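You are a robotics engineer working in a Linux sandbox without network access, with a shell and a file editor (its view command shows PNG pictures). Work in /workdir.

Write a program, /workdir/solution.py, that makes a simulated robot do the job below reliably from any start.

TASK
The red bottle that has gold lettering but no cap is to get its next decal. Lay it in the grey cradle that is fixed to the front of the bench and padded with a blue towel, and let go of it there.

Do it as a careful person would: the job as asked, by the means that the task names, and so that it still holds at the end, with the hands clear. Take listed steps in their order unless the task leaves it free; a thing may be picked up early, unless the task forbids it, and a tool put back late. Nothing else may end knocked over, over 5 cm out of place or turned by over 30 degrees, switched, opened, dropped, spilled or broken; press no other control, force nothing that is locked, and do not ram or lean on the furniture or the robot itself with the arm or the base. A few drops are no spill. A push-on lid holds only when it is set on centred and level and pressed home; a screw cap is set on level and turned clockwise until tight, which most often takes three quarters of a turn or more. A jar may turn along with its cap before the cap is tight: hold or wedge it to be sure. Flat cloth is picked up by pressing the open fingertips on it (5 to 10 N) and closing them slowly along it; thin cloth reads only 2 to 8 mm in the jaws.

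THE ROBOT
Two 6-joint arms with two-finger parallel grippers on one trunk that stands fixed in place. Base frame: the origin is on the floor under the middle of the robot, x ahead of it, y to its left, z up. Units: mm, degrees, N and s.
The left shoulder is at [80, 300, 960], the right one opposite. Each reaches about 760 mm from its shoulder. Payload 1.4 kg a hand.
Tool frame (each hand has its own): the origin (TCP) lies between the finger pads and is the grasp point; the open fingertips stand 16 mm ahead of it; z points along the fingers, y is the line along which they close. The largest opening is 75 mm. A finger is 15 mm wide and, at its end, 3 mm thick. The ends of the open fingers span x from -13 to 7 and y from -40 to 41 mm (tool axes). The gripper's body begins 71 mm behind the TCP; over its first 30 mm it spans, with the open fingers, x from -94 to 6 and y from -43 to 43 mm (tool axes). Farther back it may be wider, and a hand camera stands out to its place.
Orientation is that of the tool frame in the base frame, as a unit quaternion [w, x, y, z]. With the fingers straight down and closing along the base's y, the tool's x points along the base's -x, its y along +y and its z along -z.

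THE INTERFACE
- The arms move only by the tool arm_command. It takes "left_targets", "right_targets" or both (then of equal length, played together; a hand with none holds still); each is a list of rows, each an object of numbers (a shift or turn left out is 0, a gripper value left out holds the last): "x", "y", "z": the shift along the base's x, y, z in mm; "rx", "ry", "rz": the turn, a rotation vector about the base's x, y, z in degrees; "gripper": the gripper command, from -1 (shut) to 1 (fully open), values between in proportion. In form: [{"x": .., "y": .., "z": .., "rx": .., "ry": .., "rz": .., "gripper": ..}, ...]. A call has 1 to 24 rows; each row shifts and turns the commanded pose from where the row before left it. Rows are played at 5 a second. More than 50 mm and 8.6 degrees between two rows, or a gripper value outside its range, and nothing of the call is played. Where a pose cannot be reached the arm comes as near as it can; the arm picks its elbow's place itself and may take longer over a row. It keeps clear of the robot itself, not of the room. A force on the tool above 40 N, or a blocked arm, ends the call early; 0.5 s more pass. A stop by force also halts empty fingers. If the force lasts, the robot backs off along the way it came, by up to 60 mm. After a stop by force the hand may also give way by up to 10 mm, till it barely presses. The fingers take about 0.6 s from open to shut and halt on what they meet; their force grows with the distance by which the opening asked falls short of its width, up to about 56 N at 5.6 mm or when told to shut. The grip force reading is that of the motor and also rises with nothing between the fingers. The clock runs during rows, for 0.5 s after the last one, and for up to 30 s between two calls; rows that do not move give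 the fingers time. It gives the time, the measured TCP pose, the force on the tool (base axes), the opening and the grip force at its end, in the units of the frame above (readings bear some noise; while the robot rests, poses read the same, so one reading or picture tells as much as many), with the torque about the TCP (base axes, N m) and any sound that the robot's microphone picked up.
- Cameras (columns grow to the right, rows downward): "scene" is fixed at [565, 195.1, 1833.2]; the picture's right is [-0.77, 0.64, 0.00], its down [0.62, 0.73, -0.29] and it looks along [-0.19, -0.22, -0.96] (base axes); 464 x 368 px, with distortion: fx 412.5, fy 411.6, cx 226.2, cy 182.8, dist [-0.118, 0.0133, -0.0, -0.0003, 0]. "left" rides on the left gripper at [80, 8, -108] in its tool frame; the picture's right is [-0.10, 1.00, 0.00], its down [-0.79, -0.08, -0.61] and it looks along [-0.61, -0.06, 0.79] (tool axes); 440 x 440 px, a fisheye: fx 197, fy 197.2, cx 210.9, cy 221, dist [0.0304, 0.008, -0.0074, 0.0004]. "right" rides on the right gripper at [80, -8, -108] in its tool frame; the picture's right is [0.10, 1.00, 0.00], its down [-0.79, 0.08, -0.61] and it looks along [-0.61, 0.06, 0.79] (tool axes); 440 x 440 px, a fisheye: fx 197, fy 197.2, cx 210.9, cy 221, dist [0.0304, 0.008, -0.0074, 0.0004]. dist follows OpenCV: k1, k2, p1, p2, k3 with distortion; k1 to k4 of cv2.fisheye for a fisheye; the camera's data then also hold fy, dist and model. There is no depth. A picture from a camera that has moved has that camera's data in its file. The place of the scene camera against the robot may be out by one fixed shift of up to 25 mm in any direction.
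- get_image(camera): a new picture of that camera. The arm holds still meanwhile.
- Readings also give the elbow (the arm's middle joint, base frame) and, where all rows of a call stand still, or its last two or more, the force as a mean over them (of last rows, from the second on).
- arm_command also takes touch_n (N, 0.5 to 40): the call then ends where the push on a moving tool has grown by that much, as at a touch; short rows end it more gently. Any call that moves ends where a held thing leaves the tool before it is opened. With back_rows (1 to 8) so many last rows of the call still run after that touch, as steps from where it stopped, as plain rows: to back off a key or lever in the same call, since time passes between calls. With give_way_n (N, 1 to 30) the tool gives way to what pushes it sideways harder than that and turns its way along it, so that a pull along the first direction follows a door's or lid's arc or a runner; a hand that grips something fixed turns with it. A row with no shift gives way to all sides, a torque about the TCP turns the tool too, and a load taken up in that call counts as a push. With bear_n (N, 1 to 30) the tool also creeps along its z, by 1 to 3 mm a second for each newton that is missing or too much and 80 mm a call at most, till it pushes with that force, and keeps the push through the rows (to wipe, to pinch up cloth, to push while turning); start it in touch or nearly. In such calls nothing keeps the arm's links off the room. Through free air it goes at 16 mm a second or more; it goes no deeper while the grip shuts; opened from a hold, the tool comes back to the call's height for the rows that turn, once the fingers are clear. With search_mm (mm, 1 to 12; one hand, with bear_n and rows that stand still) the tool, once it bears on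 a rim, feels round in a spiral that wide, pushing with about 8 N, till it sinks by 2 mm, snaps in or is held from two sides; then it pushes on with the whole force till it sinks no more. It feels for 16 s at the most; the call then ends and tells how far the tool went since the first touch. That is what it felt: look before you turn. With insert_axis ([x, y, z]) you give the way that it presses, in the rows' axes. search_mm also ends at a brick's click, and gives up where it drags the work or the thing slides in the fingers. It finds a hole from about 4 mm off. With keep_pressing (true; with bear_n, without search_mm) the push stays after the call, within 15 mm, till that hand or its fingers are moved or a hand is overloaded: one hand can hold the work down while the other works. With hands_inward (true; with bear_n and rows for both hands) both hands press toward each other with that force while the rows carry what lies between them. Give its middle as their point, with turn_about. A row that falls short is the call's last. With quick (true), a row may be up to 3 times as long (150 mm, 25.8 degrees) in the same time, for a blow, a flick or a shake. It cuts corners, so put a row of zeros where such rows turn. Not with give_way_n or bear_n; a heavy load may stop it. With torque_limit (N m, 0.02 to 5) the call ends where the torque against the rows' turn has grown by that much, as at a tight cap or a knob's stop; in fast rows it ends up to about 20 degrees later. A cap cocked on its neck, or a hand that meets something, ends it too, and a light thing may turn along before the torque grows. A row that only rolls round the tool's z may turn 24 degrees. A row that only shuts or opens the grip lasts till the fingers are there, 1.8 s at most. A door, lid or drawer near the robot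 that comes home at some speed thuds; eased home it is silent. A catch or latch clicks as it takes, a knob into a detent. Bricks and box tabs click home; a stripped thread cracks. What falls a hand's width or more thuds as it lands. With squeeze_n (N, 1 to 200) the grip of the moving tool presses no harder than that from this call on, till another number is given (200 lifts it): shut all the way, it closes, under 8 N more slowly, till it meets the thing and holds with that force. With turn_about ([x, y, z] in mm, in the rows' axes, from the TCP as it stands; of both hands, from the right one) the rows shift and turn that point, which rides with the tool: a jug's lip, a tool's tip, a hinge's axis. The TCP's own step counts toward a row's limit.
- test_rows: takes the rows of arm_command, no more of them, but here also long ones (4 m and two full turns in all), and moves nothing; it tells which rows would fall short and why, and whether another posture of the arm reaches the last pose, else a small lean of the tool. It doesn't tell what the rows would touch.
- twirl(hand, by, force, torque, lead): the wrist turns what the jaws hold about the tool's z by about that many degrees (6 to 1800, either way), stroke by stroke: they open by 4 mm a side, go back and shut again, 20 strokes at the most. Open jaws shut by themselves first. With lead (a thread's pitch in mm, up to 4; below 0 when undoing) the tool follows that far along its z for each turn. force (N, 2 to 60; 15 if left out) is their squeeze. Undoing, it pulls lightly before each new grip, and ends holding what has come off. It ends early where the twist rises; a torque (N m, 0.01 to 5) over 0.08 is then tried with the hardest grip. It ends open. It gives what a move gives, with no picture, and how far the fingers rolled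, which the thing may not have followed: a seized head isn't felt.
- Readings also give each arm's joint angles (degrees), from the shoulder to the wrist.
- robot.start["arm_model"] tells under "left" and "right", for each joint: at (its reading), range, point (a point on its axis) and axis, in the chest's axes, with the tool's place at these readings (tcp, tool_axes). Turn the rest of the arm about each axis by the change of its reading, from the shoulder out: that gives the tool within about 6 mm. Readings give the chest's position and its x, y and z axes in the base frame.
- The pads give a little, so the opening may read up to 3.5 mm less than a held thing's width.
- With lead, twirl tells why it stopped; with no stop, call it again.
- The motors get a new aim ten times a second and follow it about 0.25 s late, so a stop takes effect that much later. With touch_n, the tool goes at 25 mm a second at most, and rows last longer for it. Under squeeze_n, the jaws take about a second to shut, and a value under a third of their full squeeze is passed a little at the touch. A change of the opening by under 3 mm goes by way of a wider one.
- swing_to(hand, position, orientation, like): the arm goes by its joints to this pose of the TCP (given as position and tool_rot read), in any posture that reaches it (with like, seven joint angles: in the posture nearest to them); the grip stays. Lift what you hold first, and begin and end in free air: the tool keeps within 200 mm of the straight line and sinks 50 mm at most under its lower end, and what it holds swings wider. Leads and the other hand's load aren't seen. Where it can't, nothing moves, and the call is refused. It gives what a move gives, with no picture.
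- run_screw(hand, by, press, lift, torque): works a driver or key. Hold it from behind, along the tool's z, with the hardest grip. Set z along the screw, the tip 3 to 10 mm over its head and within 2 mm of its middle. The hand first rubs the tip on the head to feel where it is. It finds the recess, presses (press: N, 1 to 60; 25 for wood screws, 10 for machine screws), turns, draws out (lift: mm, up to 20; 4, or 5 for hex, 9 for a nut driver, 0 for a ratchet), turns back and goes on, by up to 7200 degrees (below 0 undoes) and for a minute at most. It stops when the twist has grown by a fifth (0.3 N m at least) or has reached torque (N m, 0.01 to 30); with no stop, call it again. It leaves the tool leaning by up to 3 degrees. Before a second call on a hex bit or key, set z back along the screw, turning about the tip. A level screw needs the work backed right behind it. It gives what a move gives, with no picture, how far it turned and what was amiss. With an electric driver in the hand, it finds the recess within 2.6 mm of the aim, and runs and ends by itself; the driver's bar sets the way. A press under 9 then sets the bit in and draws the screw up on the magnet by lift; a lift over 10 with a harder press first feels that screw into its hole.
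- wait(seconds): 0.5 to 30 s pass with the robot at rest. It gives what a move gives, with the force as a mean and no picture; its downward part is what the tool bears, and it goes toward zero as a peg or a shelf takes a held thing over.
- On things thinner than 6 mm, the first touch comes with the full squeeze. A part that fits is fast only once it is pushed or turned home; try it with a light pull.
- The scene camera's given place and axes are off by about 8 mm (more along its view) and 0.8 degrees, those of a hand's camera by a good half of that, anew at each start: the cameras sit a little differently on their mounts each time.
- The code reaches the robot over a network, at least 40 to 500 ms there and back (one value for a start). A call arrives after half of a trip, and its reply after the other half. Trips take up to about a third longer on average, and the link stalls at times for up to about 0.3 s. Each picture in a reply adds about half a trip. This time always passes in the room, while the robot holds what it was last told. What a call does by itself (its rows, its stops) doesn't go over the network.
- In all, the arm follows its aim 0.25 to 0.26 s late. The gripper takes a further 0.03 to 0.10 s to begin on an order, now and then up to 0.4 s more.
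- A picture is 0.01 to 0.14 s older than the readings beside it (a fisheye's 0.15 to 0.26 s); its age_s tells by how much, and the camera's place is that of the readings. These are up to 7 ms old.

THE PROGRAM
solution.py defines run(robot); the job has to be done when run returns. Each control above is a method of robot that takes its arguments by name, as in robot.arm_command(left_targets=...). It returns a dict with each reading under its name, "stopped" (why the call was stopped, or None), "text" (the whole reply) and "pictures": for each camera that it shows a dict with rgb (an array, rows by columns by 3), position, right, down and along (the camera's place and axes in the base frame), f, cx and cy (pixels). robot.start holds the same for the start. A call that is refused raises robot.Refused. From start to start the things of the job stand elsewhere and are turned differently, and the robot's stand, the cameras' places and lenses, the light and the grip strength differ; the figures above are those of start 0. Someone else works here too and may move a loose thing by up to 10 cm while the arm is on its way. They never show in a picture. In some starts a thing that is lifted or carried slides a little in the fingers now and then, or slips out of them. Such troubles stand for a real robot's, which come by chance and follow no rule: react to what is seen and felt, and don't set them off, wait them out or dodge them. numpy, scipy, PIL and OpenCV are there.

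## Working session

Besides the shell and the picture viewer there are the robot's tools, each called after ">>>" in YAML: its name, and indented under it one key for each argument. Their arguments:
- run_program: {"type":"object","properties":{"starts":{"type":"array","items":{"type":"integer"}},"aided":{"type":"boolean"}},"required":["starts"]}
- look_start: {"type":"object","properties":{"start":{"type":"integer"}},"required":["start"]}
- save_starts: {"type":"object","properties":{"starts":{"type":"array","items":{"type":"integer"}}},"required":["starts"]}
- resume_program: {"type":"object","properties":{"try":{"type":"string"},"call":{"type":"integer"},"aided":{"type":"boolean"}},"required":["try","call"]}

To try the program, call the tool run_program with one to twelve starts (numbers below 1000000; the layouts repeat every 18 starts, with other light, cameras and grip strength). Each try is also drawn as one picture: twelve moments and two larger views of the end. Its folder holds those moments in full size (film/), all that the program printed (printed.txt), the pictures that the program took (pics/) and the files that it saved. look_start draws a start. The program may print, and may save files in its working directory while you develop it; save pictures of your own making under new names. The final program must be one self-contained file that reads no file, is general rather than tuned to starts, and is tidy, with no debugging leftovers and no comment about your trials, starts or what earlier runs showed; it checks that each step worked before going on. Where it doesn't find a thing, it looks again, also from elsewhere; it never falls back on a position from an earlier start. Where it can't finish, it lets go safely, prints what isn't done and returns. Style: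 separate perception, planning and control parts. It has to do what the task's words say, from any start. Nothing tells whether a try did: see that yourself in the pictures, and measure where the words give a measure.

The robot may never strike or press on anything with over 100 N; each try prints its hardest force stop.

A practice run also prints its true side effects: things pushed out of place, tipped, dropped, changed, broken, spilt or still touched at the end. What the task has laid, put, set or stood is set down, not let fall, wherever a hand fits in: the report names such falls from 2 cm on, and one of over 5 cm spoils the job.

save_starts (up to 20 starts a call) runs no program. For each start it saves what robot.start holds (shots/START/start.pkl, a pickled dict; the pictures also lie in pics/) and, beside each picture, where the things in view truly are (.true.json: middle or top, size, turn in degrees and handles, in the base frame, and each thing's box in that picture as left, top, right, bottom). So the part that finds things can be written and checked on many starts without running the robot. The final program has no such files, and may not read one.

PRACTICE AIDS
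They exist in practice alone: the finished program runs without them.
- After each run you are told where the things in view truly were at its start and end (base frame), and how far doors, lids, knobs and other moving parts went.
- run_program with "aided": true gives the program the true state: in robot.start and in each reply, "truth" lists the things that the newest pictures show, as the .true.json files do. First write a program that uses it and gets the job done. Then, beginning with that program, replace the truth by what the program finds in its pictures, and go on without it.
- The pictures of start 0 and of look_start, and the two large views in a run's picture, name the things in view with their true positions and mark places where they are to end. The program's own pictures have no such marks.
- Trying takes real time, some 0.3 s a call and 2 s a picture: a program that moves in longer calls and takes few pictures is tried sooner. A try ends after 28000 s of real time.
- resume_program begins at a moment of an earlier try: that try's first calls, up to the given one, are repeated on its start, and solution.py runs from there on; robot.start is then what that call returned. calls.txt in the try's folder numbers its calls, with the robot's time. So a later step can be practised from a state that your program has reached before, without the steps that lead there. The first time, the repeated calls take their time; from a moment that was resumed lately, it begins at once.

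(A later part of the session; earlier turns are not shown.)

```bash
cd /workdir && ls && ls runs | tail -15 && wc -l src/*.py && cat src/f_job.py
```

```text
dev
pics
runs
shots
solution.py
src
start0
015_start10
015_start12
015_start16
016_start200
016_start201
016_start202
016_start203
016_start204
016_start205
016_start206
016_start207
016_start208
016_start209
016_start210
016_start211
   86 src/a_geometry.py
  236 src/b_vision.py
  150 src/c_things.py
  203 src/d_planning.py
  180 src/e_arm.py
  251 src/f_job.py
 1106 total
# ------------------------------------------------------------------------------------------
# Control: the job
# ------------------------------------------------------------------------------------------

ATTEMPTS = 6
# The least support of a fit: for a thing in plain view, for the bottle seen end-on between the
# jaws, and for the bottle half hidden behind the watching hand's fingers.
PLAIN_VIEW, CLOSE_VIEW, POOR_VIEW = 0.6, 0.3, 0.38


def see_bottle(arm, guess, spread, least_support):
    """The bottle by this hand's camera; a second look searches more widely and more strictly."""
    for widening, strictness in ((1, 0.0), (2, 0.06)):
        fit = measure_bottle(arm.look(), arm.pose, guess, widening * np.array(spread))
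        if fit.support >= least_support + strictness:
            return fit.pose
    raise Trouble(f"the {arm.side} camera does not show the bottle where it was expected")


def approach(arm, bottle, grip, within, least_support):
    """Steer the hand to grip(bottle) by its own camera; gives the bottle as last seen."""
    for patience in (1, 1, 1.5, 2):
        arm.settle(grip(bottle))
        bottle = see_bottle(arm, bottle, (5, 1.5), least_support)
        miss = np.linalg.norm(grip(bottle).origin - arm.pose.origin)
        require(miss < 22, "the bottle is no longer in line with the jaws")
        if miss < within * patience:
            return bottle
    raise Trouble(f"the {arm.side} hand does not get to the bottle")


def take_neck(arm, bottle, grip):
    least_support = PLAIN_VIEW if stands(bottle) else CLOSE_VIEW
    for _ in range(3):
        arm.move(before_grip(grip(bottle)), STEADY)
        expected, bottle = bottle, see_bottle(arm, bottle, (8, 2), PLAIN_VIEW)
        if np.linalg.norm(grip(bottle).origin - grip(expected).origin) < 12:
            break
    arm.grasp(approach(arm, bottle, grip, 2.5, least_support))


def pass_on(giver, taker):
    """With both hands shut on the bottle, shift its weight to the taker and free the giver."""
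    taken, given = taker.pose, giver.pose
    taker.load, giver.load = 0.5, 0.0
    taker.move(taken, GENTLE)
    giver.move(given.shifted(-12 * UP), GENTLE)
    taker.check_hold()
    taker.load = 1.0
    giver.release()
    taker.check_hold()


class Job:
    def __init__(self, robot):
        self.machine = Machine(robot)
        self.left, self.right = self.machine.arms
        self.cradle = None   # its rough pose
        self.place = None    # where the left hand can stand the bottle down
        self.offer = None    # the plan of the hand-over

    def do(self):
        for arm in self.machine.arms:
            arm.move(arm.chain.pose_before_shoulder(arm.chain.heading_to(arm.pose.origin), 235, 170, 72))
            arm.calibrate_camera()
        self.cradle = require(next(filter(None, map(spot_cradle, self.bench_views())), None),
                              "no camera shows the cradle")
        for _ in range(ATTEMPTS):
            try:
                self.attempt()
                return
            except Trouble as trouble:
                print(f"Starting over: {trouble}.")
                self.let_go()
        raise Trouble(f"none of {ATTEMPTS} attempts worked")

    def attempt(self):
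        if not shows_red_at(self.machine.look("scene"), seat(self.cradle).point(BOTTLE.middle)):
            bottle = self.find_bottle()
            if not stands(bottle):
                self.stand_up(bottle)
                bottle = self.find_bottle()
            self.pick_up(bottle)
            self.hand_over()
            self.with_lookouts(self.lay_down)
            self.right.release()
        self.with_lookouts(self.check_seat)
        self.right.retire()
        self.left.retire()

    def bench_views(self):
        """Pictures of the bench: from above first, then from the left hand in several places."""
        yield self.machine.look("scene")
        for lookout in bench_lookouts(self.left.chain):
            self.left.move(lookout)
            yield self.left.look()

    def find_bottle(self):
        guesses = (guess for view in self.bench_views() for guess in spot_bottles(view, self.cradle))
        return require(next(filter(None, map(self.inspect, guesses)), None),
                       "no lettered red bottle without a cap is within reach")

    def inspect(self, guess):
        """The bottle's pose from close by, if it is still there and is the wanted one."""
        for lookout in bottle_lookouts(self.left.chain, guess):
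            self.left.move(lookout)
            view = self.left.look()
            bottle = measure_bottle(view, self.left.pose, guess, (25, 3)).pose_if(PLAIN_VIEW)
            if bottle is None or is_wanted(view, bottle):
                return bottle
        return None

    def stand_up(self, bottle):
        arm = self.left
        arm.set_jaws(HALF_OPEN)
        for _ in range(2):
            grip = require(plan_raising(arm.chain, bottle), "the bottle lies with its neck out of reach")
            arm.move(arm.pose.plus(0.5 * arm.pose.step_to(before_grip(grip(bottle)))))
            bottle = see_bottle(arm, bottle, (15, 3), PLAIN_VIEW)
        take_neck(arm, bottle, grip)
        bottle = arm.pose @ arm.held
        self.place = Pose(bottle.point(BOTTLE.middle) - LYING_HEIGHT * UP, np.eye(3))
        for share in (0.25, 0.5, 0.75, 1.0):
            arm.load = max(0.5, share)
            arm.move(grip(bottle, share=share), GENTLE)
            arm.check_hold()
        self.put_back()

    def pick_up(self, bottle):
        arm = self.left
        require(stands(bottle), "the bottle does not stand")
        take_neck(arm, bottle, partial(neck_grip, yaw=arm.chain.heading_to(bottle.origin)))
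        self.place, arm.load = arm.pose @ arm.held, 1.0
        arm.move(arm.pose.shifted(70 * UP), GENTLE)
        arm.check_hold()

    def hand_over(self):
        """The open jaws are barely wider than the foot, so they slide onto it from below."""
        giver, taker = self.left, self.right
        droop = np.clip(self.place.origin[2] - BENCH_HEIGHT, 0, 35)
        self.offer = bottle, yaw = require(plan_offer(self.cradle, giver.chain, taker.chain, droop),
                                           "the hands cannot meet")
        giver.move(neck_grip(bottle, yaw - OFFER_ANGLE), STEADY)
        giver.check_hold()
        bottle = see_bottle(giver, giver.pose @ giver.held, (4, 2), PLAIN_VIEW)
        require(bottle.local(giver.pose.origin)[2] < NECK_GRIP_HEIGHT + 10, "the bottle has slid in the left hand")
        taker.move(foot_grip(bottle, yaw, height=25, distance=95))
        bottle = see_bottle(taker, bottle, (20, 4), PLAIN_VIEW)
        for height, distance in ((5, 42), (2, 0), (FOOT_GRIP_HEIGHT, 0)):
            giver.check_hold()
            grip = partial(foot_grip, yaw=yaw, height=height, distance=distance)
            bottle = approach(taker, bottle, grip, 3.5, CLOSE_VIEW)
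        taker.grasp(bottle)
        pass_on(giver, taker)

    def with_lookouts(self, step):
        """Do a step that the left camera watches; if it fails, again from another lookout."""
        failure = Trouble("the left hand cannot look at the cradle")
        for lookout in islice(cycle(cradle_lookouts(self.left.chain, self.cradle)), 4):
            try:
                step(lookout)
                return
            except Trouble as trouble:
                failure = trouble
        raise failure

    def see_cradle(self, lookout):
        self.left.move(lookout)
        return require(measure_cradle(self.left.look(), self.cradle).pose_if(PLAIN_VIEW),
                       "the left camera does not show the cradle")

    def lay_down(self, lookout):
        """The neck goes into the notch first; only then the hand rolls its lower finger clear."""
        arm = self.right
        arm.check_hold()
        arm.load = 1.0
        arm.move(carrying_grip(seat(self.cradle, 75, 72)), STEADY)
        arm.check_hold()
        cradle = self.see_cradle(lookout)
        bottle = see_bottle(self.left, seat(cradle, 65, 60), (22, 7), POOR_VIEW)
        bottle = self.steer(cradle, bottle, seat(cradle, 48, 30), within=10)
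        bottle = self.steer(cradle, bottle, seat(cradle, 35, 8), within=5)
        bottle = self.steer(cradle, bottle, seat(cradle, 14, 4), within=6, roll=LAYING_ROLL - CARRYING_ROLL)
        arm.set_down(corrected_tool(arm.pose, cradle, bottle, seat(cradle)))
        require(is_seated(cradle, see_bottle(self.left, seat(cradle), (8, 4), POOR_VIEW)),
                "the bottle does not sink into the cradle")

    def steer(self, cradle, bottle, goal, within, roll=0.0):
        """Take the bottle in the right hand to the goal, by the left camera."""
        arm = self.right
        for patience in (1, 1, 1.5, 2.5):
            tool = corrected_tool(arm.pose, cradle, bottle, goal)
            arm.settle(tool.turned(turn(roll * (tool @ arm.held).z), tool.origin))
            arm.check_hold()
            bottle, roll = see_bottle(self.left, goal, (8, 4), POOR_VIEW), 0.0
            if misses(cradle, bottle, goal).max() < within * patience:
                return bottle
        raise Trouble("the bottle does not come into line with the cradle")

    def check_seat(self, lookout):
        cradle = self.see_cradle(lookout)
        require(is_seated(cradle, see_bottle(self.left, seat(cradle), (8, 4), POOR_VIEW)),
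                "the bottle does not lie straight in the cradle")

    def let_go(self):
        """Empty both hands and lift them clear; a bottle still held is stood on the bench."""
        for arm in (self.right, self.left):
            if not arm.holds and not arm.retired:
                arm.release()
                arm.retire()
        if self.right.holds:
            self.hand_back()
        if self.left.holds:
            self.put_back()

    def hand_back(self):
        giver, taker = self.right, self.left
        if not taker.holds:
            bottle, yaw = self.offer
            grip = partial(neck_grip, yaw=yaw - OFFER_ANGLE)
            giver.load = 1.0
            giver.move(giver.pose.shifted(70 * UP), GENTLE)
            giver.move(foot_grip(bottle, yaw), STEADY)
            giver.check_hold()
            taker.move(backed(grip(bottle), 100))
            take_neck(taker, see_bottle(taker, giver.pose @ giver.held, (20, 4), PLAIN_VIEW), grip)
        pass_on(giver, taker)
        giver.retire()

    def put_back(self):
        arm = self.left
        tool = neck_grip(self.place, arm.chain.heading_to(self.place.origin))
        for lift, pace in ((50, STEADY), (15, GENTLE)):
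            arm.check_hold()
            bottle = measure_held(arm.look(), arm.pose, arm.held).pose_if(PLAIN_VIEW)
            if bottle is not None:
                arm.held = arm.pose.inverse() @ bottle
            tool = aligned(tool, arm.held, self.place)
            arm.move(tool.shifted(lift * UP), pace)
        arm.set_down(tool)
        arm.release()
        arm.retire()


def run(robot):
    job = Job(robot)
    try:
        job.do()
        print("Done: the bottle lies in the cradle and the hands are clear.")
    except Trouble as trouble:
        print(f"Not done: the bottle is not known to lie in the cradle, since {trouble}.")
```

```bash
cd /workdir && cat src/e_arm.py
```

```text
# ------------------------------------------------------------------------------------------
# Control: the arms
# ------------------------------------------------------------------------------------------

BOTTLE_WEIGHT = 4.7
BOTTLE_CENTRE_OF_MASS = 90.0 * UP
JOINT_STIFFNESS = np.array([80.0, 80.0, 80.0, 12.0, 9.0, 9.0])   # N m per radian
JOINT_LAG = np.array([0.25, 0.6, 0.7, 0.4, 0.35, 0.3])           # degrees that friction costs
MOST_TRIM = 5.0                                                  # degrees
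# Paces: the most mm and degrees in one row.
BRISK, STEADY, GENTLE, CREEPING = (42.0, 7.5), (26.0, 5.0), (10.0, 2.5), (4.0, 1.0)
MOST_ROWS = 24
OPEN, HALF_OPEN, SHUT = 1.0, 0.35, -1.0
NECK_OPENINGS = (21.0, 33.0)   # what jaws read that hold the bottle there
FOOT_OPENINGS = (62.0, 74.3)


class Trouble(Exception):
    """A step did not work."""


def require(found, complaint):
    if not found:
        raise Trouble(complaint)
    return found


def step_size(step):
    """In mm, with a degree counted as two."""
    return np.linalg.norm(step * np.repeat([1, 2], 3))


class Machine:
    """The calls to the robot, its latest readings and its two arms."""

    def __init__(self, robot):
        self.robot, self.readings = robot, dict(robot.start)
        self.arms = Arm(self, "left", NECK_OPENINGS), Arm(self, "right", FOOT_OPENINGS)

    def look(self, camera):
        return View(self.robot.get_image(camera=camera)["pictures"][camera])

    def play(self, side, rows):
        try:
            reply = self.robot.arm_command(**{side + "_targets": rows})
        except self.robot.Refused as refusal:
            raise Trouble(f"the {side} arm refused a move: {refusal}") from refusal
        self.readings.update(reply)
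        if reply["stopped"]:
            for arm in self.arms:
                arm.reckon_anew()
            raise Trouble(reply["stopped"])


class Arm:
    """Moves one soft arm, aiming beyond the goal by what load and friction will take away."""

    def __init__(self, machine, side, openings):
        self.machine, self.side, self.openings = machine, side, openings
        self.chain = Chain(machine.readings, side)
        self.command = self.pose
        self.trim = np.zeros(6)   # joint offsets learnt while settling
        self.held = None          # the bottle's pose in the tool frame
        self.load = 0.0           # the share of its weight that this arm bears
        self.mount = None         # the camera's measured pose in the tool frame

    @property
    def pose(self):
        w, x, y, z = self._reading("tool_rot")
        return Pose(self._reading("position"), Rotation.from_quat([x, y, z, w]).as_matrix())

    @property
    def holds(self):
        return self.held is not None and self.openings[0] < self._reading("gripper_width") < self.openings[1]

    @property
    def retired(self):
        return np.linalg.norm(ready_pose(self.chain).origin - self.pose.origin) < 30 and self.held is None

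    def check_hold(self):
        require(self.holds, f"the {self.side} hand does not hold the bottle")

    def look(self):
        view = self.machine.look(self.side)
        if self.mount is not None:
            view.pose = self.pose @ self.mount
        return view

    def calibrate_camera(self):
        """Sight the open fingers, against another background if they do not show well."""
        fits = []
        for yaw in (0, -20, 20):
            self.move(ready_pose(self.chain, yaw))
            fits.append(measure_camera_mount(self.look(), self.pose))
            if fits[-1].support > 0.83:
                break
        self.mount = best_fit(fits).pose_if(0.6)

    def set_jaws(self, value):
        self.machine.play(self.side, [{"gripper": value}] * 3)

    def grasp(self, bottle):
        self.set_jaws(SHUT)
        self.held, self.trim = self.pose.inverse() @ bottle, np.zeros(6)
        self.check_hold()

    def set_down(self, goal):
        """Stop bearing the bottle, so that it sinks until it rests; a stop means that it does."""
        self.load, self.trim = 0.0, np.zeros(6)
        with suppress(Trouble):
            self.move(goal, CREEPING)

    def release(self):
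        """Take the strain out of the arm, open the jaws and draw them back."""
        self.held, self.load, self.trim = None, 0.0, np.zeros(6)
        self.move(self.pose, GENTLE)
        self.set_jaws(OPEN)
        require(self._reading("gripper_width") > 73, f"the {self.side} hand does not open")
        self.move(backed(self.pose, 90), GENTLE)

    def retire(self):
        """Go up and back to the ready pose. In free air, a miss there is an error of reckoning."""
        self.move(lifted_clear(self.chain, self.pose), STEADY)
        self.move(ready_pose(self.chain))
        self.command = self.command.plus(ready_pose(self.chain).step_to(self.pose))

    def move(self, goal, pace=BRISK):
        """A straight move that eases in and out."""
        step = self.command.step_to(self._aim(goal))
        size = max(np.linalg.norm(step[:3]) / pace[0], np.linalg.norm(step[3:]) / pace[1])
        calls = int(size // (MOST_ROWS - 4)) + 1
        count = int(np.ceil(size / calls)) + 3
        shares = np.minimum(np.minimum(np.arange(count), np.arange(count)[::-1]) + 1, 4.0)
        rows = [dict(zip(("x", "y", "z", "rx", "ry", "rz"), map(float, step * share / calls)))
                for share in shares / shares.sum()]
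        for _ in range(calls):
            self.machine.play(self.side, rows)
            self.command = self.command.plus(step / calls)
        if step_size(self.pose.step_to(goal)) > (15 if self.held is None else 30):
            self.reckon_anew()

    def settle(self, goal):
        """Move gently, then correct by the readings."""
        self.move(goal, GENTLE)
        for _ in range(4):
            step = self.pose.step_to(goal)
            wanted, reached = self._angles(goal), self._angles(self.pose)
            if wanted is None or reached is None or step_size(step) < 2:
                return
            self.trim += 0.6 * (wanted - reached)
            self.trim /= max(1, np.abs(self.trim).max() / MOST_TRIM)
            self.move(goal, GENTLE)

    def reckon_anew(self):
        """A stop or a row out of reach resets the commanded pose to where the hand has got."""
        self.load, self.trim = self.load * self.holds, np.zeros(6)
        self.command = self._aim(self.pose)

    def _reading(self, name):
        return np.array(self.machine.readings[f"{self.side}_{name}"], float)

    def _angles(self, pose):
        return self.chain.inverse(pose, self._reading("joint angles")[self.chain.moving])

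    def _aim(self, goal):
        back = goal.step_to(self.pose)
        last_stretch = back / max(1, step_size(back) / 18)
        angles, before = self._angles(goal), self._angles(goal.plus(last_stretch))
        if angles is None or before is None:
            return goal
        offset = self.trim + JOINT_LAG * np.tanh((angles - before) / 0.2)
        if self.load:
            slopes = self.chain.forward(angles)[1]
            force = self.load * BOTTLE_WEIGHT * UP
            lever = goal.axes @ self.held.point(BOTTLE_CENTRE_OF_MASS)
            torques = np.r_[force, np.cross(lever, force)] @ slopes / 1000
            offset = offset + np.degrees(torques / JOINT_STIFFNESS)
        return self.chain.forward(angles + offset)[0]
```

```bash
cd /workdir && cat src/d_planning.py && cat dev/tr.sh && cat runs/016_start206/printed.txt | tail -30; ls runs/016_start206
```

```text
# ------------------------------------------------------------------------------------------
# Planning
# ------------------------------------------------------------------------------------------

CLEAR_HEIGHT = 290.0       # over the bench; a hand up there passes a standing bottle
NECK_GRIP_HEIGHT = 193.0   # of the TCP over the bottle's foot
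NECK_GRIP_ANGLE = 107.0    # between the fingers and the bottle's axis
FOOT_GRIP_HEIGHT = 35.0
FOOT_GRIP_ANGLE = 76.0
OFFER_TILT = 17.0
OFFER_ANGLE = 78.0         # between the hands while both hold the bottle
# Level jaws would let the lying bottle swivel neck down, so the hand is rolled round it.
CARRYING_ROLL = 78.0
LAYING_ROLL = 55.0
# Where the bottle's axis runs when it rests in the cradle, in the cradle's frame.
SEAT_NECK = np.array([NOTCH_X, 0.0, 116.0])
SEAT_NECK_HEIGHT = 184.0   # the point of the axis that lies there
SEAT_SLOPE = 17.5
SEAT_PLAY = np.array([(22.0, 20.0, 15.0), (22.0, 15.0, 14.0)])   # of foot and neck
# Corners of the half-open hand in the tool frame, on one side: fingers, body and camera.
HAND_CORNERS = np.array([(-13, 29, 16), (7, 29, 16), (7, 48, -50), (-94, 43, -71), (-94, 50, -180),
                         (100, 30, -95), (100, 30, -130)], float)


class Chain:
    """An arm's kinematics."""

    def __init__(self, start, side):
        model = start["arm_model"][side]
        chest = Pose(np.array(start["chest position"]), np.array(start["chest axes"]).T)
        self.moving = [low < high for low, high in model["range"]]
        self.home, self.limits, points, axes = (
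            np.array(model[key])[self.moving] for key in ("at", "range", "point", "axis"))
        self.points, self.axes = chest.point(points), unit(axes @ chest.axes.T)
        self.tool = chest @ Pose(np.array(model["tcp"]), turn(turn_vector(np.array(model["tool_axes"]).T)))

    def forward(self, angles):
        """The tool's pose, and its shift (mm) and turn per radian of each joint as columns."""
        frame, points, axes = Pose(np.zeros(3), np.eye(3)), [], []
        for point, axis, change in zip(self.points, self.axes, angles - self.home):
            points.append(frame.point(point))
            axes.append(frame.axes @ axis)
            frame = frame.turned(turn(axes[-1] * change), points[-1])
        tool = frame @ self.tool
        return tool, np.hstack([np.cross(axes, tool.origin - np.array(points)), axes]).T

    def inverse(self, pose, angles=None):
        """Joint angles for a tool pose, or None where it is out of reach."""
        angles = self.home if angles is None else angles
        weights = np.repeat([1, 200], 3)
        for _ in range(60):
            tool, slopes = self.forward(angles)
            step = tool.step_to(pose)
            miss, slopes = weights * np.r_[step[:3], np.radians(step[3:])], weights[:, None] * slopes
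            if np.linalg.norm(miss) < 0.05:
                return angles
            change = np.degrees(np.linalg.solve(slopes.T @ slopes + 25 * np.eye(6), slopes.T @ miss))
            angles = np.clip(angles + change / max(1, np.abs(change).max() / 15), *self.limits.T)
        return None

    def reaches(self, pose):
        """Whether the pose leaves each joint room for corrections, the elbow most of all."""
        angles, room = self.inverse(pose), np.array([5, 5, 25, 6, 6, 6])
        return angles is not None and bool(np.all((angles > self.limits[:, 0] + room)
                                                  & (angles < self.limits[:, 1] - 5)))

    def heading_to(self, point):
        return heading(point - self.points[0])

    def pose_before_shoulder(self, yaw, distance, height, pitch):
        place = self.points[0] * [1, 1, 0] + turn(yaw * UP) @ [distance, 0, BENCH_HEIGHT + height]
        return Pose(place, hand_axes(yaw, pitch))


def hand_axes(yaw, pitch):
    """Jaws level, camera below, fingers pitched down by so many degrees."""
    return turn(yaw * UP) @ turn((pitch + 90) * LEFT)


def ready_pose(chain, yaw=0):
    return chain.pose_before_shoulder(yaw, 250, CLEAR_HEIGHT, 30)


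def lifted_clear(chain, tool):
    distance = min(np.linalg.norm((tool.origin - chain.points[0])[:2]), 480)
    height = max(tool.origin[2] - BENCH_HEIGHT, CLEAR_HEIGHT)
    return chain.pose_before_shoulder(chain.heading_to(tool.origin), distance, height, 30)


def bench_lookouts(chain):
    return [chain.pose_before_shoulder(yaw, 300, CLEAR_HEIGHT, 50) for yaw in (0, -35, 25)]


def bottle_lookouts(chain, bottle):
    """Poses from which the hand sees all of a bottle on the bench, the fingers above it."""
    place = standing_under(bottle.point(BOTTLE.middle))
    distance, pitch = (100, 30) if stands(bottle) else (150, 38)
    poses = [Pose(place.point(turn(yaw * UP) @ [-distance, 0, 265]), hand_axes(yaw, pitch))
             for yaw in chain.heading_to(place.origin) + np.array([0, 25, -25])]
    return list(filter(chain.reaches, poses))


def cradle_lookouts(chain, cradle):
    """Poses from which the left camera sees cradle and bottle from the side, the best first."""
    places = [((-15, 120, 205), -62, 35), ((-45, 125, 195), -52, 31), ((-10, 150, 195), -70, 30),
              ((-70, 120, 185), -42, 27)]
    poses = [cradle @ Pose(np.array(place, float), hand_axes(yaw, pitch)) for place, yaw, pitch in places]
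    return list(filter(chain.reaches, poses))


def grip_pose(bottle, height, angle, side):
    """The tool on the bottle's axis, its fingers turned off that axis by the angle toward side."""
    closing = unit(np.cross(bottle.z, side))
    fingers = turn(closing * angle) @ bottle.z
    return Pose(bottle.point(height * UP), np.column_stack([np.cross(closing, fingers), closing, fingers]))


def backed(tool, distance):
    return tool.shifted(-distance * tool.z)


def before_grip(tool):
    return backed(tool, 40).shifted(20 * UP)


def neck_grip(bottle, yaw):
    return grip_pose(bottle, NECK_GRIP_HEIGHT, NECK_GRIP_ANGLE, turn(yaw * UP) @ AHEAD)


def foot_grip(bottle, yaw, height=FOOT_GRIP_HEIGHT, distance=0):
    return backed(grip_pose(bottle, height, FOOT_GRIP_ANGLE, turn(yaw * UP) @ AHEAD), distance)


def raising_grip(bottle, yaw, angle, share=0.0):
    """The tool on a lying bottle's neck, after this share of the way that tips it upright."""
    tipping = turn_vector(turn_onto(bottle.z, UP))
    raised = bottle.turned(turn(share * tipping), bottle.origin)
    side = turn((share - 1) * tipping) @ turn(yaw * UP) @ AHEAD
    return grip_pose(raised, NECK_GRIP_HEIGHT + 3, angle + share * (NECK_GRIP_ANGLE - angle), side)


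def plan_raising(chain, bottle):
    """The raising grip within reach that keeps the hand farthest from the bench."""
    def clearance(grip):
        corners = grip(bottle).point(np.vstack([HAND_CORNERS, HAND_CORNERS * [1, -1, 1]]))
        return corners[:, 2].min() - bottle.point(SHOULDER)[2] + BOTTLE.profile[:, 1].max()

    grips = [partial(raising_grip, yaw=chain.heading_to(bottle.origin) + yaw, angle=angle)
             for yaw in range(-60, 61, 10) for angle in range(66, 240, 10)]
    for grip in sorted(grips, key=clearance, reverse=True):
        way = [before_grip(grip(bottle))] + [grip(bottle, share=share) for share in (0, 0.5, 1)]
        if clearance(grip) > 8 and all(map(chain.reaches, way)):
            return grip
    return None


def plan_offer(cradle, giver, taker, droop):
    """The bottle's pose for the hand-over, above the bench beside the cradle, and the taker's yaw."""
    for ahead in range(30, -120, -10):
        foot = cradle.point([ahead, 215, 155 + droop])
        yaw = taker.heading_to(foot) + 8
        bottle = Pose(foot, turn(yaw * UP) @ turn(OFFER_TILT * LEFT))
        if (giver.reaches(neck_grip(bottle, yaw - OFFER_ANGLE).shifted(10 * UP))
                and taker.reaches(foot_grip(bottle, yaw))):
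            return bottle, yaw
    return None


def aligned(tool, held, goal):
    """The tool's pose, changed least so that the held bottle takes the goal's place."""
    tool = tool.turned(turn_onto((tool @ held).z, goal.z), tool.origin)
    return tool.shifted(goal.origin - (tool @ held).origin)


def carrying_grip(bottle):
    side = turn(CARRYING_ROLL * bottle.z) @ -UP
    return grip_pose(bottle, FOOT_GRIP_HEIGHT, FOOT_GRIP_ANGLE, side)


def seat(cradle, foot_lift=0.0, neck_lift=0.0):
    """The bottle's pose in the cradle, or so far above it."""
    slope = SEAT_SLOPE + np.degrees((neck_lift - foot_lift) / SEAT_NECK_HEIGHT)
    axes = turn((90 - slope) * LEFT)
    return cradle @ Pose(SEAT_NECK + neck_lift * UP - SEAT_NECK_HEIGHT * axes[:, 2], axes)


def misses(cradle, bottle, goal):
    """How far the bottle's foot and neck are from the goal's, along the cradle's axes."""
    ends = [0 * UP, SEAT_NECK_HEIGHT * UP]
    return np.abs((bottle.point(ends) - goal.point(ends)) @ cradle.axes)


def is_seated(cradle, bottle):
    return bool(np.all(misses(cradle, bottle, seat(cradle)) < SEAT_PLAY))


def corrected_tool(tool, cradle, bottle, goal):
    """The holding tool's pose that takes the bottle to the goal; the camera's tilt drops out."""
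    level = turn_onto(cradle.z, UP)
    shift = level @ (goal.point(FOOT_GRIP_HEIGHT * UP) - bottle.point(FOOT_GRIP_HEIGHT * UP))
    return tool.turned(turn_onto(level @ bottle.z, level @ goal.z), tool.origin).shifted(shift)


# usage: tr.sh RUN_startN [from-pattern] [lines]
awk -v p="${2:-find_bottle}" '$0~p{f=1} f' /workdir/runs/$1/trace.txt | sed -e 's/ F \[[^]]*\]//' -e 's/ d \[[^]]*\]//' -e 's/TRUE \[[^]]*\]//' -e 's/  */ /g' -e 's/err \[ *\([^ ]* [^ ]* [^ ]*\)[^]]*\]/e \1/' | awk '{k=$3 $4 $5 $6 $7 $8} /to \[/&&k==p{next} {p=k; print}' | grep -v 'pic [a-z]*$' | head -${3:-60} | cut -c1-170
Starting over: the right hand does not hold the bottle.
Starting over: the bottle does not stand.
Starting over: the bottle does not stand.
Starting over: the bottle does not stand.
Done: the bottle lies in the cradle and the hands are clear.
calls.txt
film
film.png
fits.pkl
pics
printed.txt
solution.py
trace.txt
```

```bash
cd /workdir && cat src/c_things.py && cat src/a_geometry.py
```

```text
# ------------------------------------------------------------------------------------------
# Perception: the things of the job
# ------------------------------------------------------------------------------------------

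BENCH_HEIGHT = 880.0

# The bottle's frame: origin in the middle of its foot, z toward its mouth. The red coat ends
# at 186 mm; the clear mouth goes on to 204 mm.
BOTTLE = RedSolid([(0, 29.1), (4, 31.9), (25, 33.9), (50, 36.2), (75, 37.9), (100, 39.3),
                   (125, 40.6), (152.4, 41), (162.2, 39.3), (169.6, 34.5), (180, 13.3),
                   (186, 13.3)], spacing=4)
SHOULDER = 152.0 * UP
LYING_TILT = 86.5     # of its axis when it lies on the bench
LYING_HEIGHT = 38.0   # of its middle then

# The cradle's frame: origin on the bench under its middle, x from the towel to the notched
# plate, z up. The lines are the edges of base plate and notched plate, as seen from the left.
NOTCH_X = 87.5
CRADLE = Polylines([
    [(100, 26, 2.4), (100, 34.4, 1)],
    [(100, 34.4, 0), (-12, 34.4, 0)],
    [(-5, -34.4, 2.4), (84, -34.4, 2.4)],
    [(NOTCH_X, y, z) for y, z in [(-29.6, 4), (-39.2, 108.9), (-34.9, 116.5), (-27.5, 118.1),
                                  (0, 99.8), (27.5, 118.1), (34.9, 116.5)]],
    [(97.8, 34.9, 116.5), (97.8, 39.2, 108.9), (97.8, 29.6, 4)]], spacing=4)
TOWEL_MIDDLE = np.array([-70.0, 9.0, 40.0])
TOWEL_AREA = 100.0 * 135.0
BENCH_FRONT_X = -120.0

# The outlines of the open fingers in the tool frame, as the hand's camera sees them.
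FINGER = np.array([(-35, 37.9, -19.5), (-6.1, 37, 14.9), (5.8, 37.5, 15.4), (5.4, 39.5, 14.3),
                   (5.3, 44, -11.3), (6.2, 59.2, -50.2), (14.1, 55.1, -65.6)])
FINGERS = Polylines([FINGER[::-1], FINGER * [1, -1, 1]], spacing=3)
PALM_EDGE = np.array([(14.0, -55.0, -66.0), (14.0, 55.0, -66.0)])


def patches(mask, least_area=100):
    """The outlines of the mask's connected patches."""
    mask = cv2.morphologyEx(mask.astype(np.uint8), cv2.MORPH_CLOSE, np.ones((3, 3)))
    contours, _ = cv2.findContours(mask, cv2.RETR_EXTERNAL, cv2.CHAIN_APPROX_SIMPLE)
    return [contour[:, 0] for contour in contours if cv2.contourArea(contour) >= least_area]


def area_and_centre(polygon):
    moments = cv2.moments(np.float32(polygon))
    return moments["m00"], np.array([moments["m10"], moments["m01"]]) / (moments["m00"] + 1e-9)


def spot_cradle(view):
    """The cradle's rough pose, from the towel on it; it points away from the bench's front."""
    height, towels = BENCH_HEIGHT + TOWEL_MIDDLE[2], []
    for patch in patches(blue_mask(view)):
        area, centre = area_and_centre([view.at_height(pixel, height)[:2] for pixel in patch])
        if 0.6 < area / TOWEL_AREA < 2:
            towels.append((abs(area - TOWEL_AREA), Pose(np.r_[centre, height] - TOWEL_MIDDLE, np.eye(3))))
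    return min(towels, key=lambda towel: towel[0])[1] if towels else None


def stands(bottle):
    return angle_between(bottle.z, UP) < 40


def standing_under(point):
    return Pose(np.r_[point[:2], BENCH_HEIGHT], np.eye(3))


def lying_at(middle, yaw):
    axes = turn(yaw * UP) @ turn(LYING_TILT * LEFT)
    return Pose(middle - axes @ BOTTLE.middle, axes)


def spot_bottles(view, cradle):
    """Rough poses of the red bottles that stand or lie on the bench."""
    finder, bottles = ShapeFinder(view, BOTTLE), []
    spread, scales = ((25, 5), (0.8, 0.9, 1, 1.1)) if view.fisheye else ((10, 4), (1,))
    for patch in patches(red_mask(view), least_area=400):
        pixel = area_and_centre(patch)[1]
        middle = view.at_height(pixel, BENCH_HEIGHT + LYING_HEIGHT)
        if cradle.local(middle)[0] < BENCH_FRONT_X:
            continue
        guesses = [standing_under(view.at_height(pixel, BENCH_HEIGHT + BOTTLE.middle[2]))]
        guesses += [lying_at(middle, yaw) for yaw in range(0, 360, 10)]
        guesses = [guess.shifted((scale - 1) * (guess.point(BOTTLE.middle) - view.pose.origin))
                   for guess in guesses for scale in scales]
        bottle = finder.choose(guesses, spread, window=25).pose_if(0.55)
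        if bottle is not None:
            bottles.append(standing_under(bottle.point(SHOULDER)) if stands(bottle) else bottle)
    return bottles


def palm_mask(view, tool):
    """The part of a hand's picture that the gripper's body covers."""
    edge = view.project(tool.point(PALM_EDGE))
    corners = np.vstack([edge, edge[::-1] + [0, len(view.rgb)]])
    return cv2.fillConvexPoly(np.zeros(view.rgb.shape[:2], np.uint8), corners.astype(np.int32), 1)


def measure_camera_mount(view, tool):
    """The camera's true pose in the tool frame, from where it sees the open fingers."""
    fit = ShapeFinder(view, FINGERS).search(tool, (3, 0.3), window=12)
    return Fit(fit.pose.inverse() @ view.pose, fit.support)


def measure_cradle(view, guess):
    behind_bottle = cv2.dilate(red_mask(view).astype(np.uint8), np.ones((5, 5)))
    return ShapeFinder(view, CRADLE, behind_bottle).search(guess, (22, 4), window=55)


def measure_bottle(view, tool, guess, spread):
    return ShapeFinder(view, BOTTLE, palm_mask(view, tool)).search(guess, spread, window=8 + int(2.5 * spread[0]))


def measure_held(view, tool, held):
    """The held bottle, which may have swivelled about the line between the jaws."""
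    guesses = [(tool @ held).turned(turn(angle * tool.axes[:, 1]), tool.origin) for angle in range(-90, 91, 5)]
    return ShapeFinder(view, BOTTLE, palm_mask(view, tool)).choose(guesses, (5, 3), window=20)


def facing_side(view, bottle, heights):
    """Pixels on the side of the bottle that faces the camera, at these heights."""
    around = np.radians(heading(bottle.local(view.pose.origin)) + np.arange(-60, 61, 4))
    outward = np.outer(np.cos(around), AHEAD) + np.outer(np.sin(around), LEFT)
    points = [height * UP + np.interp(height, *BOTTLE.profile.T) * outward for height in heights]
    pixels = view.project(bottle.point(np.vstack(points)))
    return pixels[view.shows(pixels)]


def gold_share(view, bottle):
    """How much of the bottle's body, as far as it shows, is yellower than its crimson coat."""
    tints = sample(yellowness(view), facing_side(view, bottle, range(10, 150, 2)))
    return np.mean(tints > np.median(tints) + 0.08) if len(tints) else 0.0


def cap_share(view, bottle):
    """How much of the bottle's mouth shows the colour of a cap instead of grey glass."""
    coloured = np.ptp(view.rgb, axis=2) > 0.4 * view.rgb.max(axis=2) + 10
    pixels = facing_side(view, bottle, range(192, 203, 2))
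    return sample(coloured, pixels).sum() / max(len(pixels), 1)


def is_wanted(view, bottle):
    """Lettered and without a cap; a lying bottle may hide its mouth until it is stood up."""
    return gold_share(view, bottle) > 0.025 and not (stands(bottle) and cap_share(view, bottle) > 0.6)


def shows_red_at(view, point):
    pixels = view.project(point + np.mgrid[-30:31:10, -30:31:10, :1].reshape(3, -1).T)
    return sample(red_mask(view), pixels).mean() > 0.25


"""Lay the lettered red bottle in the cradle: foot on the towel, neck in the notch.

Only the bottle's neck and foot fit between the jaws. The left hand lifts it by the neck and
offers the foot to the right hand, which lays it down while the left camera watches from the
side. The arms' readings are coarse, so each fine move rests on two things seen in one picture.
Units: mm, degrees, N.
"""
from contextlib import suppress
from dataclasses import dataclass
from functools import partial
from itertools import cycle, islice

import cv2
import numpy as np
from scipy.ndimage import gaussian_filter1d, map_coordinates
from scipy.spatial.transform import Rotation

# ------------------------------------------------------------------------------------------
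# Geometry
# ------------------------------------------------------------------------------------------

AHEAD, LEFT, UP = np.eye(3)


def unit(v):
    return v / (np.linalg.norm(v, axis=-1, keepdims=True) + 1e-12)


def turn(vector):
    """The rotation matrix of a rotation vector."""
    return Rotation.from_rotvec(vector, degrees=True).as_matrix()


def turn_vector(matrix):
    return Rotation.from_matrix(matrix).as_rotvec(degrees=True)


def angle_between(a, b):
    return np.degrees(np.arctan2(np.linalg.norm(np.cross(a, b)), a @ b))


def turn_onto(a, b):
    """The least rotation that takes direction a to direction b."""
    return turn(unit(np.cross(a, b)) * angle_between(a, b))


def heading(v):
    return np.degrees(np.arctan2(v[1], v[0]))


@dataclass
class Pose:
    """A frame: its origin, and its axes as the columns of a matrix."""
    origin: np.ndarray
    axes: np.ndarray

    @property
    def z(self):
        return self.axes[:, 2]

    def __matmul__(self, other):
        return Pose(self.point(other.origin), self.axes @ other.axes)

    def point(self, local):
        return np.asarray(local, float) @ self.axes.T + self.origin

    def local(self, point):
        return (point - self.origin) @ self.axes

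    def inverse(self):
        return Pose(-self.origin @ self.axes, self.axes.T)

    def shifted(self, shift):
        return Pose(self.origin + shift, self.axes)

    def turned(self, rotation, about):
        return Pose(about + rotation @ (self.origin - about), rotation @ self.axes)

    def plus(self, step):
        """The pose after a step: a shift and a rotation vector, both in base axes."""
        return Pose(self.origin + step[:3], turn(step[3:]) @ self.axes)

    def step_to(self, other):
        return np.r_[other.origin - self.origin, turn_vector(other.axes @ self.axes.T)]
```

```bash
cd /workdir && sh dev/tr.sh 016_start206 hand_over 130
```

```text
 >> hand_over
[24] 32.8 l to [ 518. 135. 1220.] e -1. -2.6 0.1 w 26.6 52.6 load 1.0
 fit#9 BOTTLE 0.71 c [ 499.5 110.4 1127.6] tilt 17.1 hd 51 | h 198.4 off [-0.3 -0.1 0.8] alpha 107.7 side -0.4
[26] 36.1 r to [ 425. 19. 1059.] e -2.2 0.5 -0.6 w 74.9 0.1 load 0.0
 fit#10 BOTTLE 0.87 c [ 500.5 106. 1122.9] tilt 20.2 hd 55 | h 1.8 off [25. -7.5 82.7] alpha 73.1 side 1.1
[28] 38.7 r to [ 455. 46. 1036.] e 0.5 1.3 0.7 w 74.9 0.1 load 0.0
 fit#11 BOTTLE 0.92 c [ 503.7 105.7 1122.8] tilt 20.6 hd 55 | h -4.7 off [10.3 -3. 39.4] alpha 75.4 side -0.1
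[30] 41.2 r to [ 483. 77. 1029.] e -0.6 1.1 1.2 w 74.9 0.0 load 0.0
 fit#12 BOTTLE 0.65 c [ 505.7 107. 1124.2] tilt 20.5 hd 54 | h 1.2 off [ 0.4 -1.7 1.7] alpha 76.1 side -0.2
[32] 43.5 r to [ 492. 88. 1061.] e 0.1 0.6 2.3 w 74.9 0.1 load 0.0
 fit#13 BOTTLE 0.61 c [ 505.7 106.1 1125.7] tilt 20.4 hd 55 | h 35.8 off [-0.2 -0.9 -1. ] alpha 75.9 side 0.0
[38] grip right_targets -1.0 -> 26.6 71.2
[39] 53.0 r to [ 492. 89. 1063.] e 0.4 -0.1 1.2 w 71.2 53.0 load 0.5
[40] 55.2 l to [ 517. 133. 1208.] e -0.4 0.2 0.9 w 26.6 52.8 load 0.0
[41] 56.6 l to [ 516. 133. 1209.] e 0.3 -0.6 -0.9 w 26.6 53.1 load 0.0
[42] grip left_targets 1.0 -> 74.6 71.2
[43] 61.4 l to [ 446. 179. 1239.] e 0.4 0.8 -5.1 w 74.6 0.0 load 0.0
 >> lay_down
 !! ['heard: thud', 'stopped in row 16 (right hand): the held thing left the tool; the commanded pose is now the measured one']
[44] 65.0 r to [ 397. -123. 1026.] e 17.2 38.3 13.8 w 0.1 38.4 load 0.0
 >> lay_down
 >> lay_down
 >> lay_down
Starting over: the right hand does not hold the bottle.
 >> let_go
[45] 66.2 r to [ 414. -85. 1039.] e 0. 0. 0. w 0.1 38.4 load 0.0
[46] grip right_targets 1.0 -> 74.6 74.9
[47] 70.9 r to [ 383. -168. 1052.] e 1.3 2.1 0.4 w 74.9 0.0 load 0.0
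[48] 74.7 r to [ 384. -166. 1170.] e 2.1 1.4 -0.6 w 74.9 0.1 load 0.0
[49] 76.7 r to [ 310. -300. 1170.] e -1.7 2.1 -1. w 74.9 0.1 load 0.0
[50] 78.1 l to [ 446. 180. 1234.] e 0. 0. 0. w 74.6 0.1 load 0.0
[51] grip left_targets 1.0 -> 74.6 74.9
[52] 82.4 l to [ 377. 227. 1265.] e -1.9 0.8 3. w 74.6 0.0 load 0.0
[53] 84.6 l to [ 375. 228. 1268.] e 1.7 -1.1 0.7 w 74.6 0.0 load 0.0
[54] 86.8 l to [ 310. 300. 1170.] e -1.6 0.7 -0.3 w 74.6 0.0 load 0.0
 >> find_bottle
 fit#14 Xchoose 0.75 c [ 711. -535.2 1012.8] tilt 1.3 hd -106
 fit#15 Xchoose 0.49 c [ 617.8 -1135.7 898.4] tilt 86.7 hd -127
[57] 89.0 l to [ 360. 300. 1170.] e 2.3 -0.5 0.3 w 74.6 0.1 load 0.0
 fit#16 Xchoose 0.66 c [ 869.6 -534.4 1006.8] tilt 82.5 hd 130 | h 1078.8 off [115.3 -95.8 -49.8] alpha -141.6 side 43.3
 fit#17 Xchoose 0.95 c [527.4 102.1 913.8] tilt 87.6 hd 135 | h 368.7 off [175.5 -8.1 173. ] alpha -133.5 side 40.8
[59] 91.6 l to [ 396. 155. 1145.] e 1.1 -2.1 -3.7 w 74.6 0.1 load 0.0
 fit#18 BOTTLE 0.94 c [533.9 106.7 913.9] tilt 87.2 hd 134 | h 241.5 off [162.6 66.4 149.4] alpha -144.6 side 21.9
 gold 0.134 cap 0.00
 >> stand_up
[61] grip left_targets 0.35 -> 50.6 74.9
[62] 95.3 l to [ 424. 173. 1054.] e 0.4 0.5 -3.7 w 50.6 0.1 load 0.0
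 fit#19 BOTTLE 0.92 c [535.4 105.4 917.1] tilt 87.0 hd 135 | h 235.1 off [91. 31.3 88.4] alpha -138.4 side 10.2
[64] 97.3 l to [ 438. 182. 1012.] e 0.9 -0.4 -3.3 w 50.6 0.0 load 0.0
 fit#20 BOTTLE 0.93 c [536.1 105.1 917.8] tilt 86.4 hd 135 | h 230.4 off [58.6 14.8 58.1] alpha -136.2 side 5.2
[66] 99.2 l to [451. 189. 974.] e 0.3 -1. -1.7 w 50.6 0.1 load 0.0
 fit#21 BOTTLE 0.89 c [536.1 104.7 919.3] tilt 85.8 hd 134 | h 224.7 off [30.9 1.7 31.8] alpha -134.3 side 0.8
[68] 102.0 l to [471. 172. 926.] e -1.7 -0.7 -4.3 w 50.6 0.2 load 0.0
 fit#22 BOTTLE 0.46 c [536.8 103.8 920. ] tilt 85.7 hd 134 | h 197.2 off [-1.3 0.9 -1.3] alpha -133.9 side -0.0
[72] grip left_targets -1.0 -> 26.5 74.9
[73] 110.2 l to [484. 157. 997.] e -11.7 4.4 -18.3 w 26.5 53.3 load 0.5
[74] 112.9 l to [ 515. 126. 1056.] e -8.2 2.5 -20.4 w 26.5 53.2 load 0.5
[75] 115.9 l to [ 558. 82. 1095.] e -5.7 2.1 -13.6 w 26.5 52.7 load 0.75
[76] 118.7 l to [ 608. 31. 1108.] e -1.8 1. -3.1 w 26.5 52.5 load 1.0
 >> put_back
 fit#23 Xchoose 0.70 c [ 667.3 -31. 1138.5] tilt 108.4 hd 134 | h 195.9 off [-3.1 0.2 -2.3] alpha -143.4 side 0.3
[79] 122.1 l to [ 539. 99. 1127.] e 49.2 -54.7 -15.9 w 26.5 53.6 load 1.0 UNREACH
 fit#24 Xchoose 0.70 c [ 656.9 -19.8 1120.3] tilt 93.4 hd 137 | h 195.9 off [-2.8 0.1 -2.1] alpha -143.1 side 0.1
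[83] 134.6 l to [ 540. 99. 1092.] e 4.5 -29.9 -14.4 w 26.5 53.0 load 1.0 UNREACH
[88] 158.5 l to [ 540. 99. 1077.] e -55.9 3.1 -50.8 w 26.5 52.8 load 0.0 UNREACH
[89] 159.7 l to [ 484. 102. 1026.] e 0. 0. -0.1 w 26.4 53.0 load 0.0
[90] grip left_targets 1.0 -> 74.8 74.9
[91] 162.5 l to [ 456. 124. 1111.] e 18.5 -17.1 -84.1 w 74.8 0.1 load 0.0 UNREACH
[92] 165.5 l to [ 474. 107. 1170.] e -1.5 1. 3.6 w 74.8 0.0 load 0.0
[93] 168.1 l to [ 310. 300. 1170.] e -3.4 0.4 5.6 w 74.8 0.0 load 0.0
 >> find_bottle
 fit#25 Xchoose 0.69 c [454.8 -24.9 915.9] tilt 84.0 hd 153
 fit#26 Xchoose 0.74 c [ 710.9 -535.3 1011.5] tilt 0.4 hd -42
 fit#27 Xchoose 0.49 c [ 619.3 -1133.8 895.5] tilt 85.6 hd -127
[95] 170.8 l to [ 347. 66. 1145.] e 2.2 0.5 -1.4 w 74.8 0.0 load 0.0
 fit#28 BOTTLE 0.88 c [491.8 0.2 911.7] tilt 86.2 hd 158 | h 274.1 off [179.5 -11.7 128.9] alpha -145.3 side -17.2
 gold 0.030 cap 0.00
 >> pick_up
Starting over: the bottle does not stand.
 >> let_go
[97] 172.7 l to [ 349. 66. 1144.] e 1. 0.6 0.7 w 74.8 0.1 load 0.0
[98] grip left_targets 1.0 -> 74.8 74.9
[99] 177.1 l to [ 296. 112. 1201.] e 0.5 1.8 2.9 w 74.8 0.1 load 0.0
[100] 178.7 l to [ 296. 113. 1203.] e 1. 0.8 -1. w 74.8 0.1 load 0.0
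[101] 181.1 l to [ 310. 300. 1170.] e -0.9 1.3 -0.9 w 74.8 0.2 load 0.0
 >> find_bottle
 fit#29 Xchoose 0.69 c [454.6 -25. 915.9] tilt 84.1 hd 153
 fit#30 Xchoose 0.71 c [ 710.9 -535.4 1011.8] tilt 0.5 hd -41
 fit#31 Xchoose 0.54 c [ 684.8 -1031.7 973.3] tilt 1.5 hd 172
[104] 184.0 l to [ 346. 66. 1145.] e 2.1 -3. 0.2 w 74.8 0.0 load 0.0
 fit#32 BOTTLE 0.89 c [491.5 0.3 912. ] tilt 86.2 hd 158 | h 272.9 off [182.6 -9.4 126.9] alpha -146.0 side -17.3
 gold 0.032 cap 0.00
 >> stand_up
[106] grip left_targets 0.35 -> 51.0 74.9
[107] 187.7 l to [ 362. 55. 1055.] e 1.9 -1.9 -1.8 w 51.0 0.1 load 0.0
 fit#33 BOTTLE 0.93 c [496.5 0.3 911.4] tilt 85.7 hd 158 | h 254.6 off [106.7 -2.1 74.8] alpha -145.1 side -9.1
[109] 189.7 l to [ 372. 49. 1008.] e 0.6 -0.4 -2. w 51.0 0.0 load 0.0
 fit#34 BOTTLE 0.93 c [496.8 -0.8 911.5] tilt 85.0 hd 158 | h 243.2 off [67.8 -2. 47.8] alpha -144.9 side -4.8
[111] 191.7 l to [382. 45. 966.] e 0.9 0.4 -1.4 w 51.0 0.1 load 0.0
 fit#35 BOTTLE 0.88 c [497.6 -1.5 911.7] tilt 85.2 hd 158 | h 230.1 off [33.9 -1.4 25.2] alpha -143.5 side -0.1
[113] 194.3 l to [411. 33. 920.] e 2.2 0.1 -0.7 w 51.0 0.1 load 0.0
 fit#36 BOTTLE 0.66 c [499. -2.3 913.2] tilt 85.0 hd 158 | h 197.5 off [-2.6 -0.1 -1.9] alpha -144.2 side -0.2
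[116] 197.3 l to [412. 32. 921.] e 2. -0.6 2.2 w 51.0 0.0 load 0.0
 fit#37 BOTTLE 0.70 c [500.7 2.2 912.3] tilt 85.1 hd 158 | h 196.3 off [-0. 4.8 0. ] alpha -144.0 side 0.4
[121] 203.5 l to [414. 38. 920.] e 0.1 0. -2.3 w 51.0 0.0 load 0.0
 fit#38 BOTTLE 0.64 c [501.2 2.1 912.7] tilt 85.0 hd 158 | h 196.4 off [-0.6 0.7 -0.5] alpha -144.3 side -0.2
[124] grip left_targets -1.0 -> 27.0 74.9
[125] 209.9 l to [433. 30. 991.] e -3.8 3.2 -9.7 w 27.0 52.8 load 0.5
[126] 212.5 l to [ 473. 14. 1048.] e -8.2 3.2 -21.2 w 26.9 53.1 load 0.5
[127] 215.5 l to [ 529. -9. 1087.] e -1.8 1.9 -12.2 w 26.9 53.0 load 0.75
[128] 218.3 l to [ 595. -36. 1100.] e 0.6 1. 2.9 w 26.9 53.2 load 1.0
 >> put_back
 fit#39 Xchoose 0.87 c [ 672.4 -66.8 1058.3] tilt 56.2 hd 158 | h 195.5 off [-8.7 -0.5 2.6] alpha 163.5 side -0.3
[130] 220.5 l to [ 502. 4. 1119.] e 59.7 -23.5 -7.3 w 26.9 52.8 load 1.0 UNREACH
 fit#40 Xchoose 0.83 c [ 622. -46.9 1045.7] tilt 39.8 hd 156 | h 195.3 off [-7.8 -0.3 2.3] alpha 163.7 side -0.2
[132] 222.3 l to [ 503. 3. 1084.] e 58.5 -22.5 19.7 w 26.9 53.4 load 1.0 UNREACH
[135] 236.1 l to [ 503. 3. 1069.] e -1.1 9.4 -2.4 w 26.9 52.6 load 0.0 UNREACH
[136] 237.3 l to [ 502. 13. 1067.] e 0. 0. 0. w 26.9 53.0 load 0.0
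[137] grip left_targets 1.0 -> 74.6 74.9
[138] 240.8 l to [ 455. 39. 1139.] e 34. -18.7 -59.8 w 74.6 0.2 load 0.0 UNREACH
[139] 243.0 l to [ 462. 38. 1170.] e -0.7 0.7 3.6 w 74.6 0.0 load 0.0
[140] 245.8 l to [ 310. 300. 1170.] e -2.8 -0.2 4.5 w 74.6 0.1 load 0.0
 >> find_bottle
 fit#41 Xchoose 0.75 c [437.5 25. 919.4] tilt 85.1 hd 149
 fit#42 Xchoose 0.71 c [ 710.9 -535.4 1011.8] tilt 0.5 hd -38
 fit#43 Xchoose 0.51 c [ 619.3 -1133.7 895.1] tilt 85.6 hd -127
[142] 248.4 l to [ 324. 108. 1145.] e 2.4 -1.4 3.7 w 74.6 0.1 load 0.0
 fit#44 BOTTLE 0.94 c [465.4 43.4 909.7] tilt 87.1 hd 144 | h 264.0 off [189.4 29.7 132.6] alpha -144.9 side -0.6
 gold 0.029 cap 0.00
 >> pick_up
```

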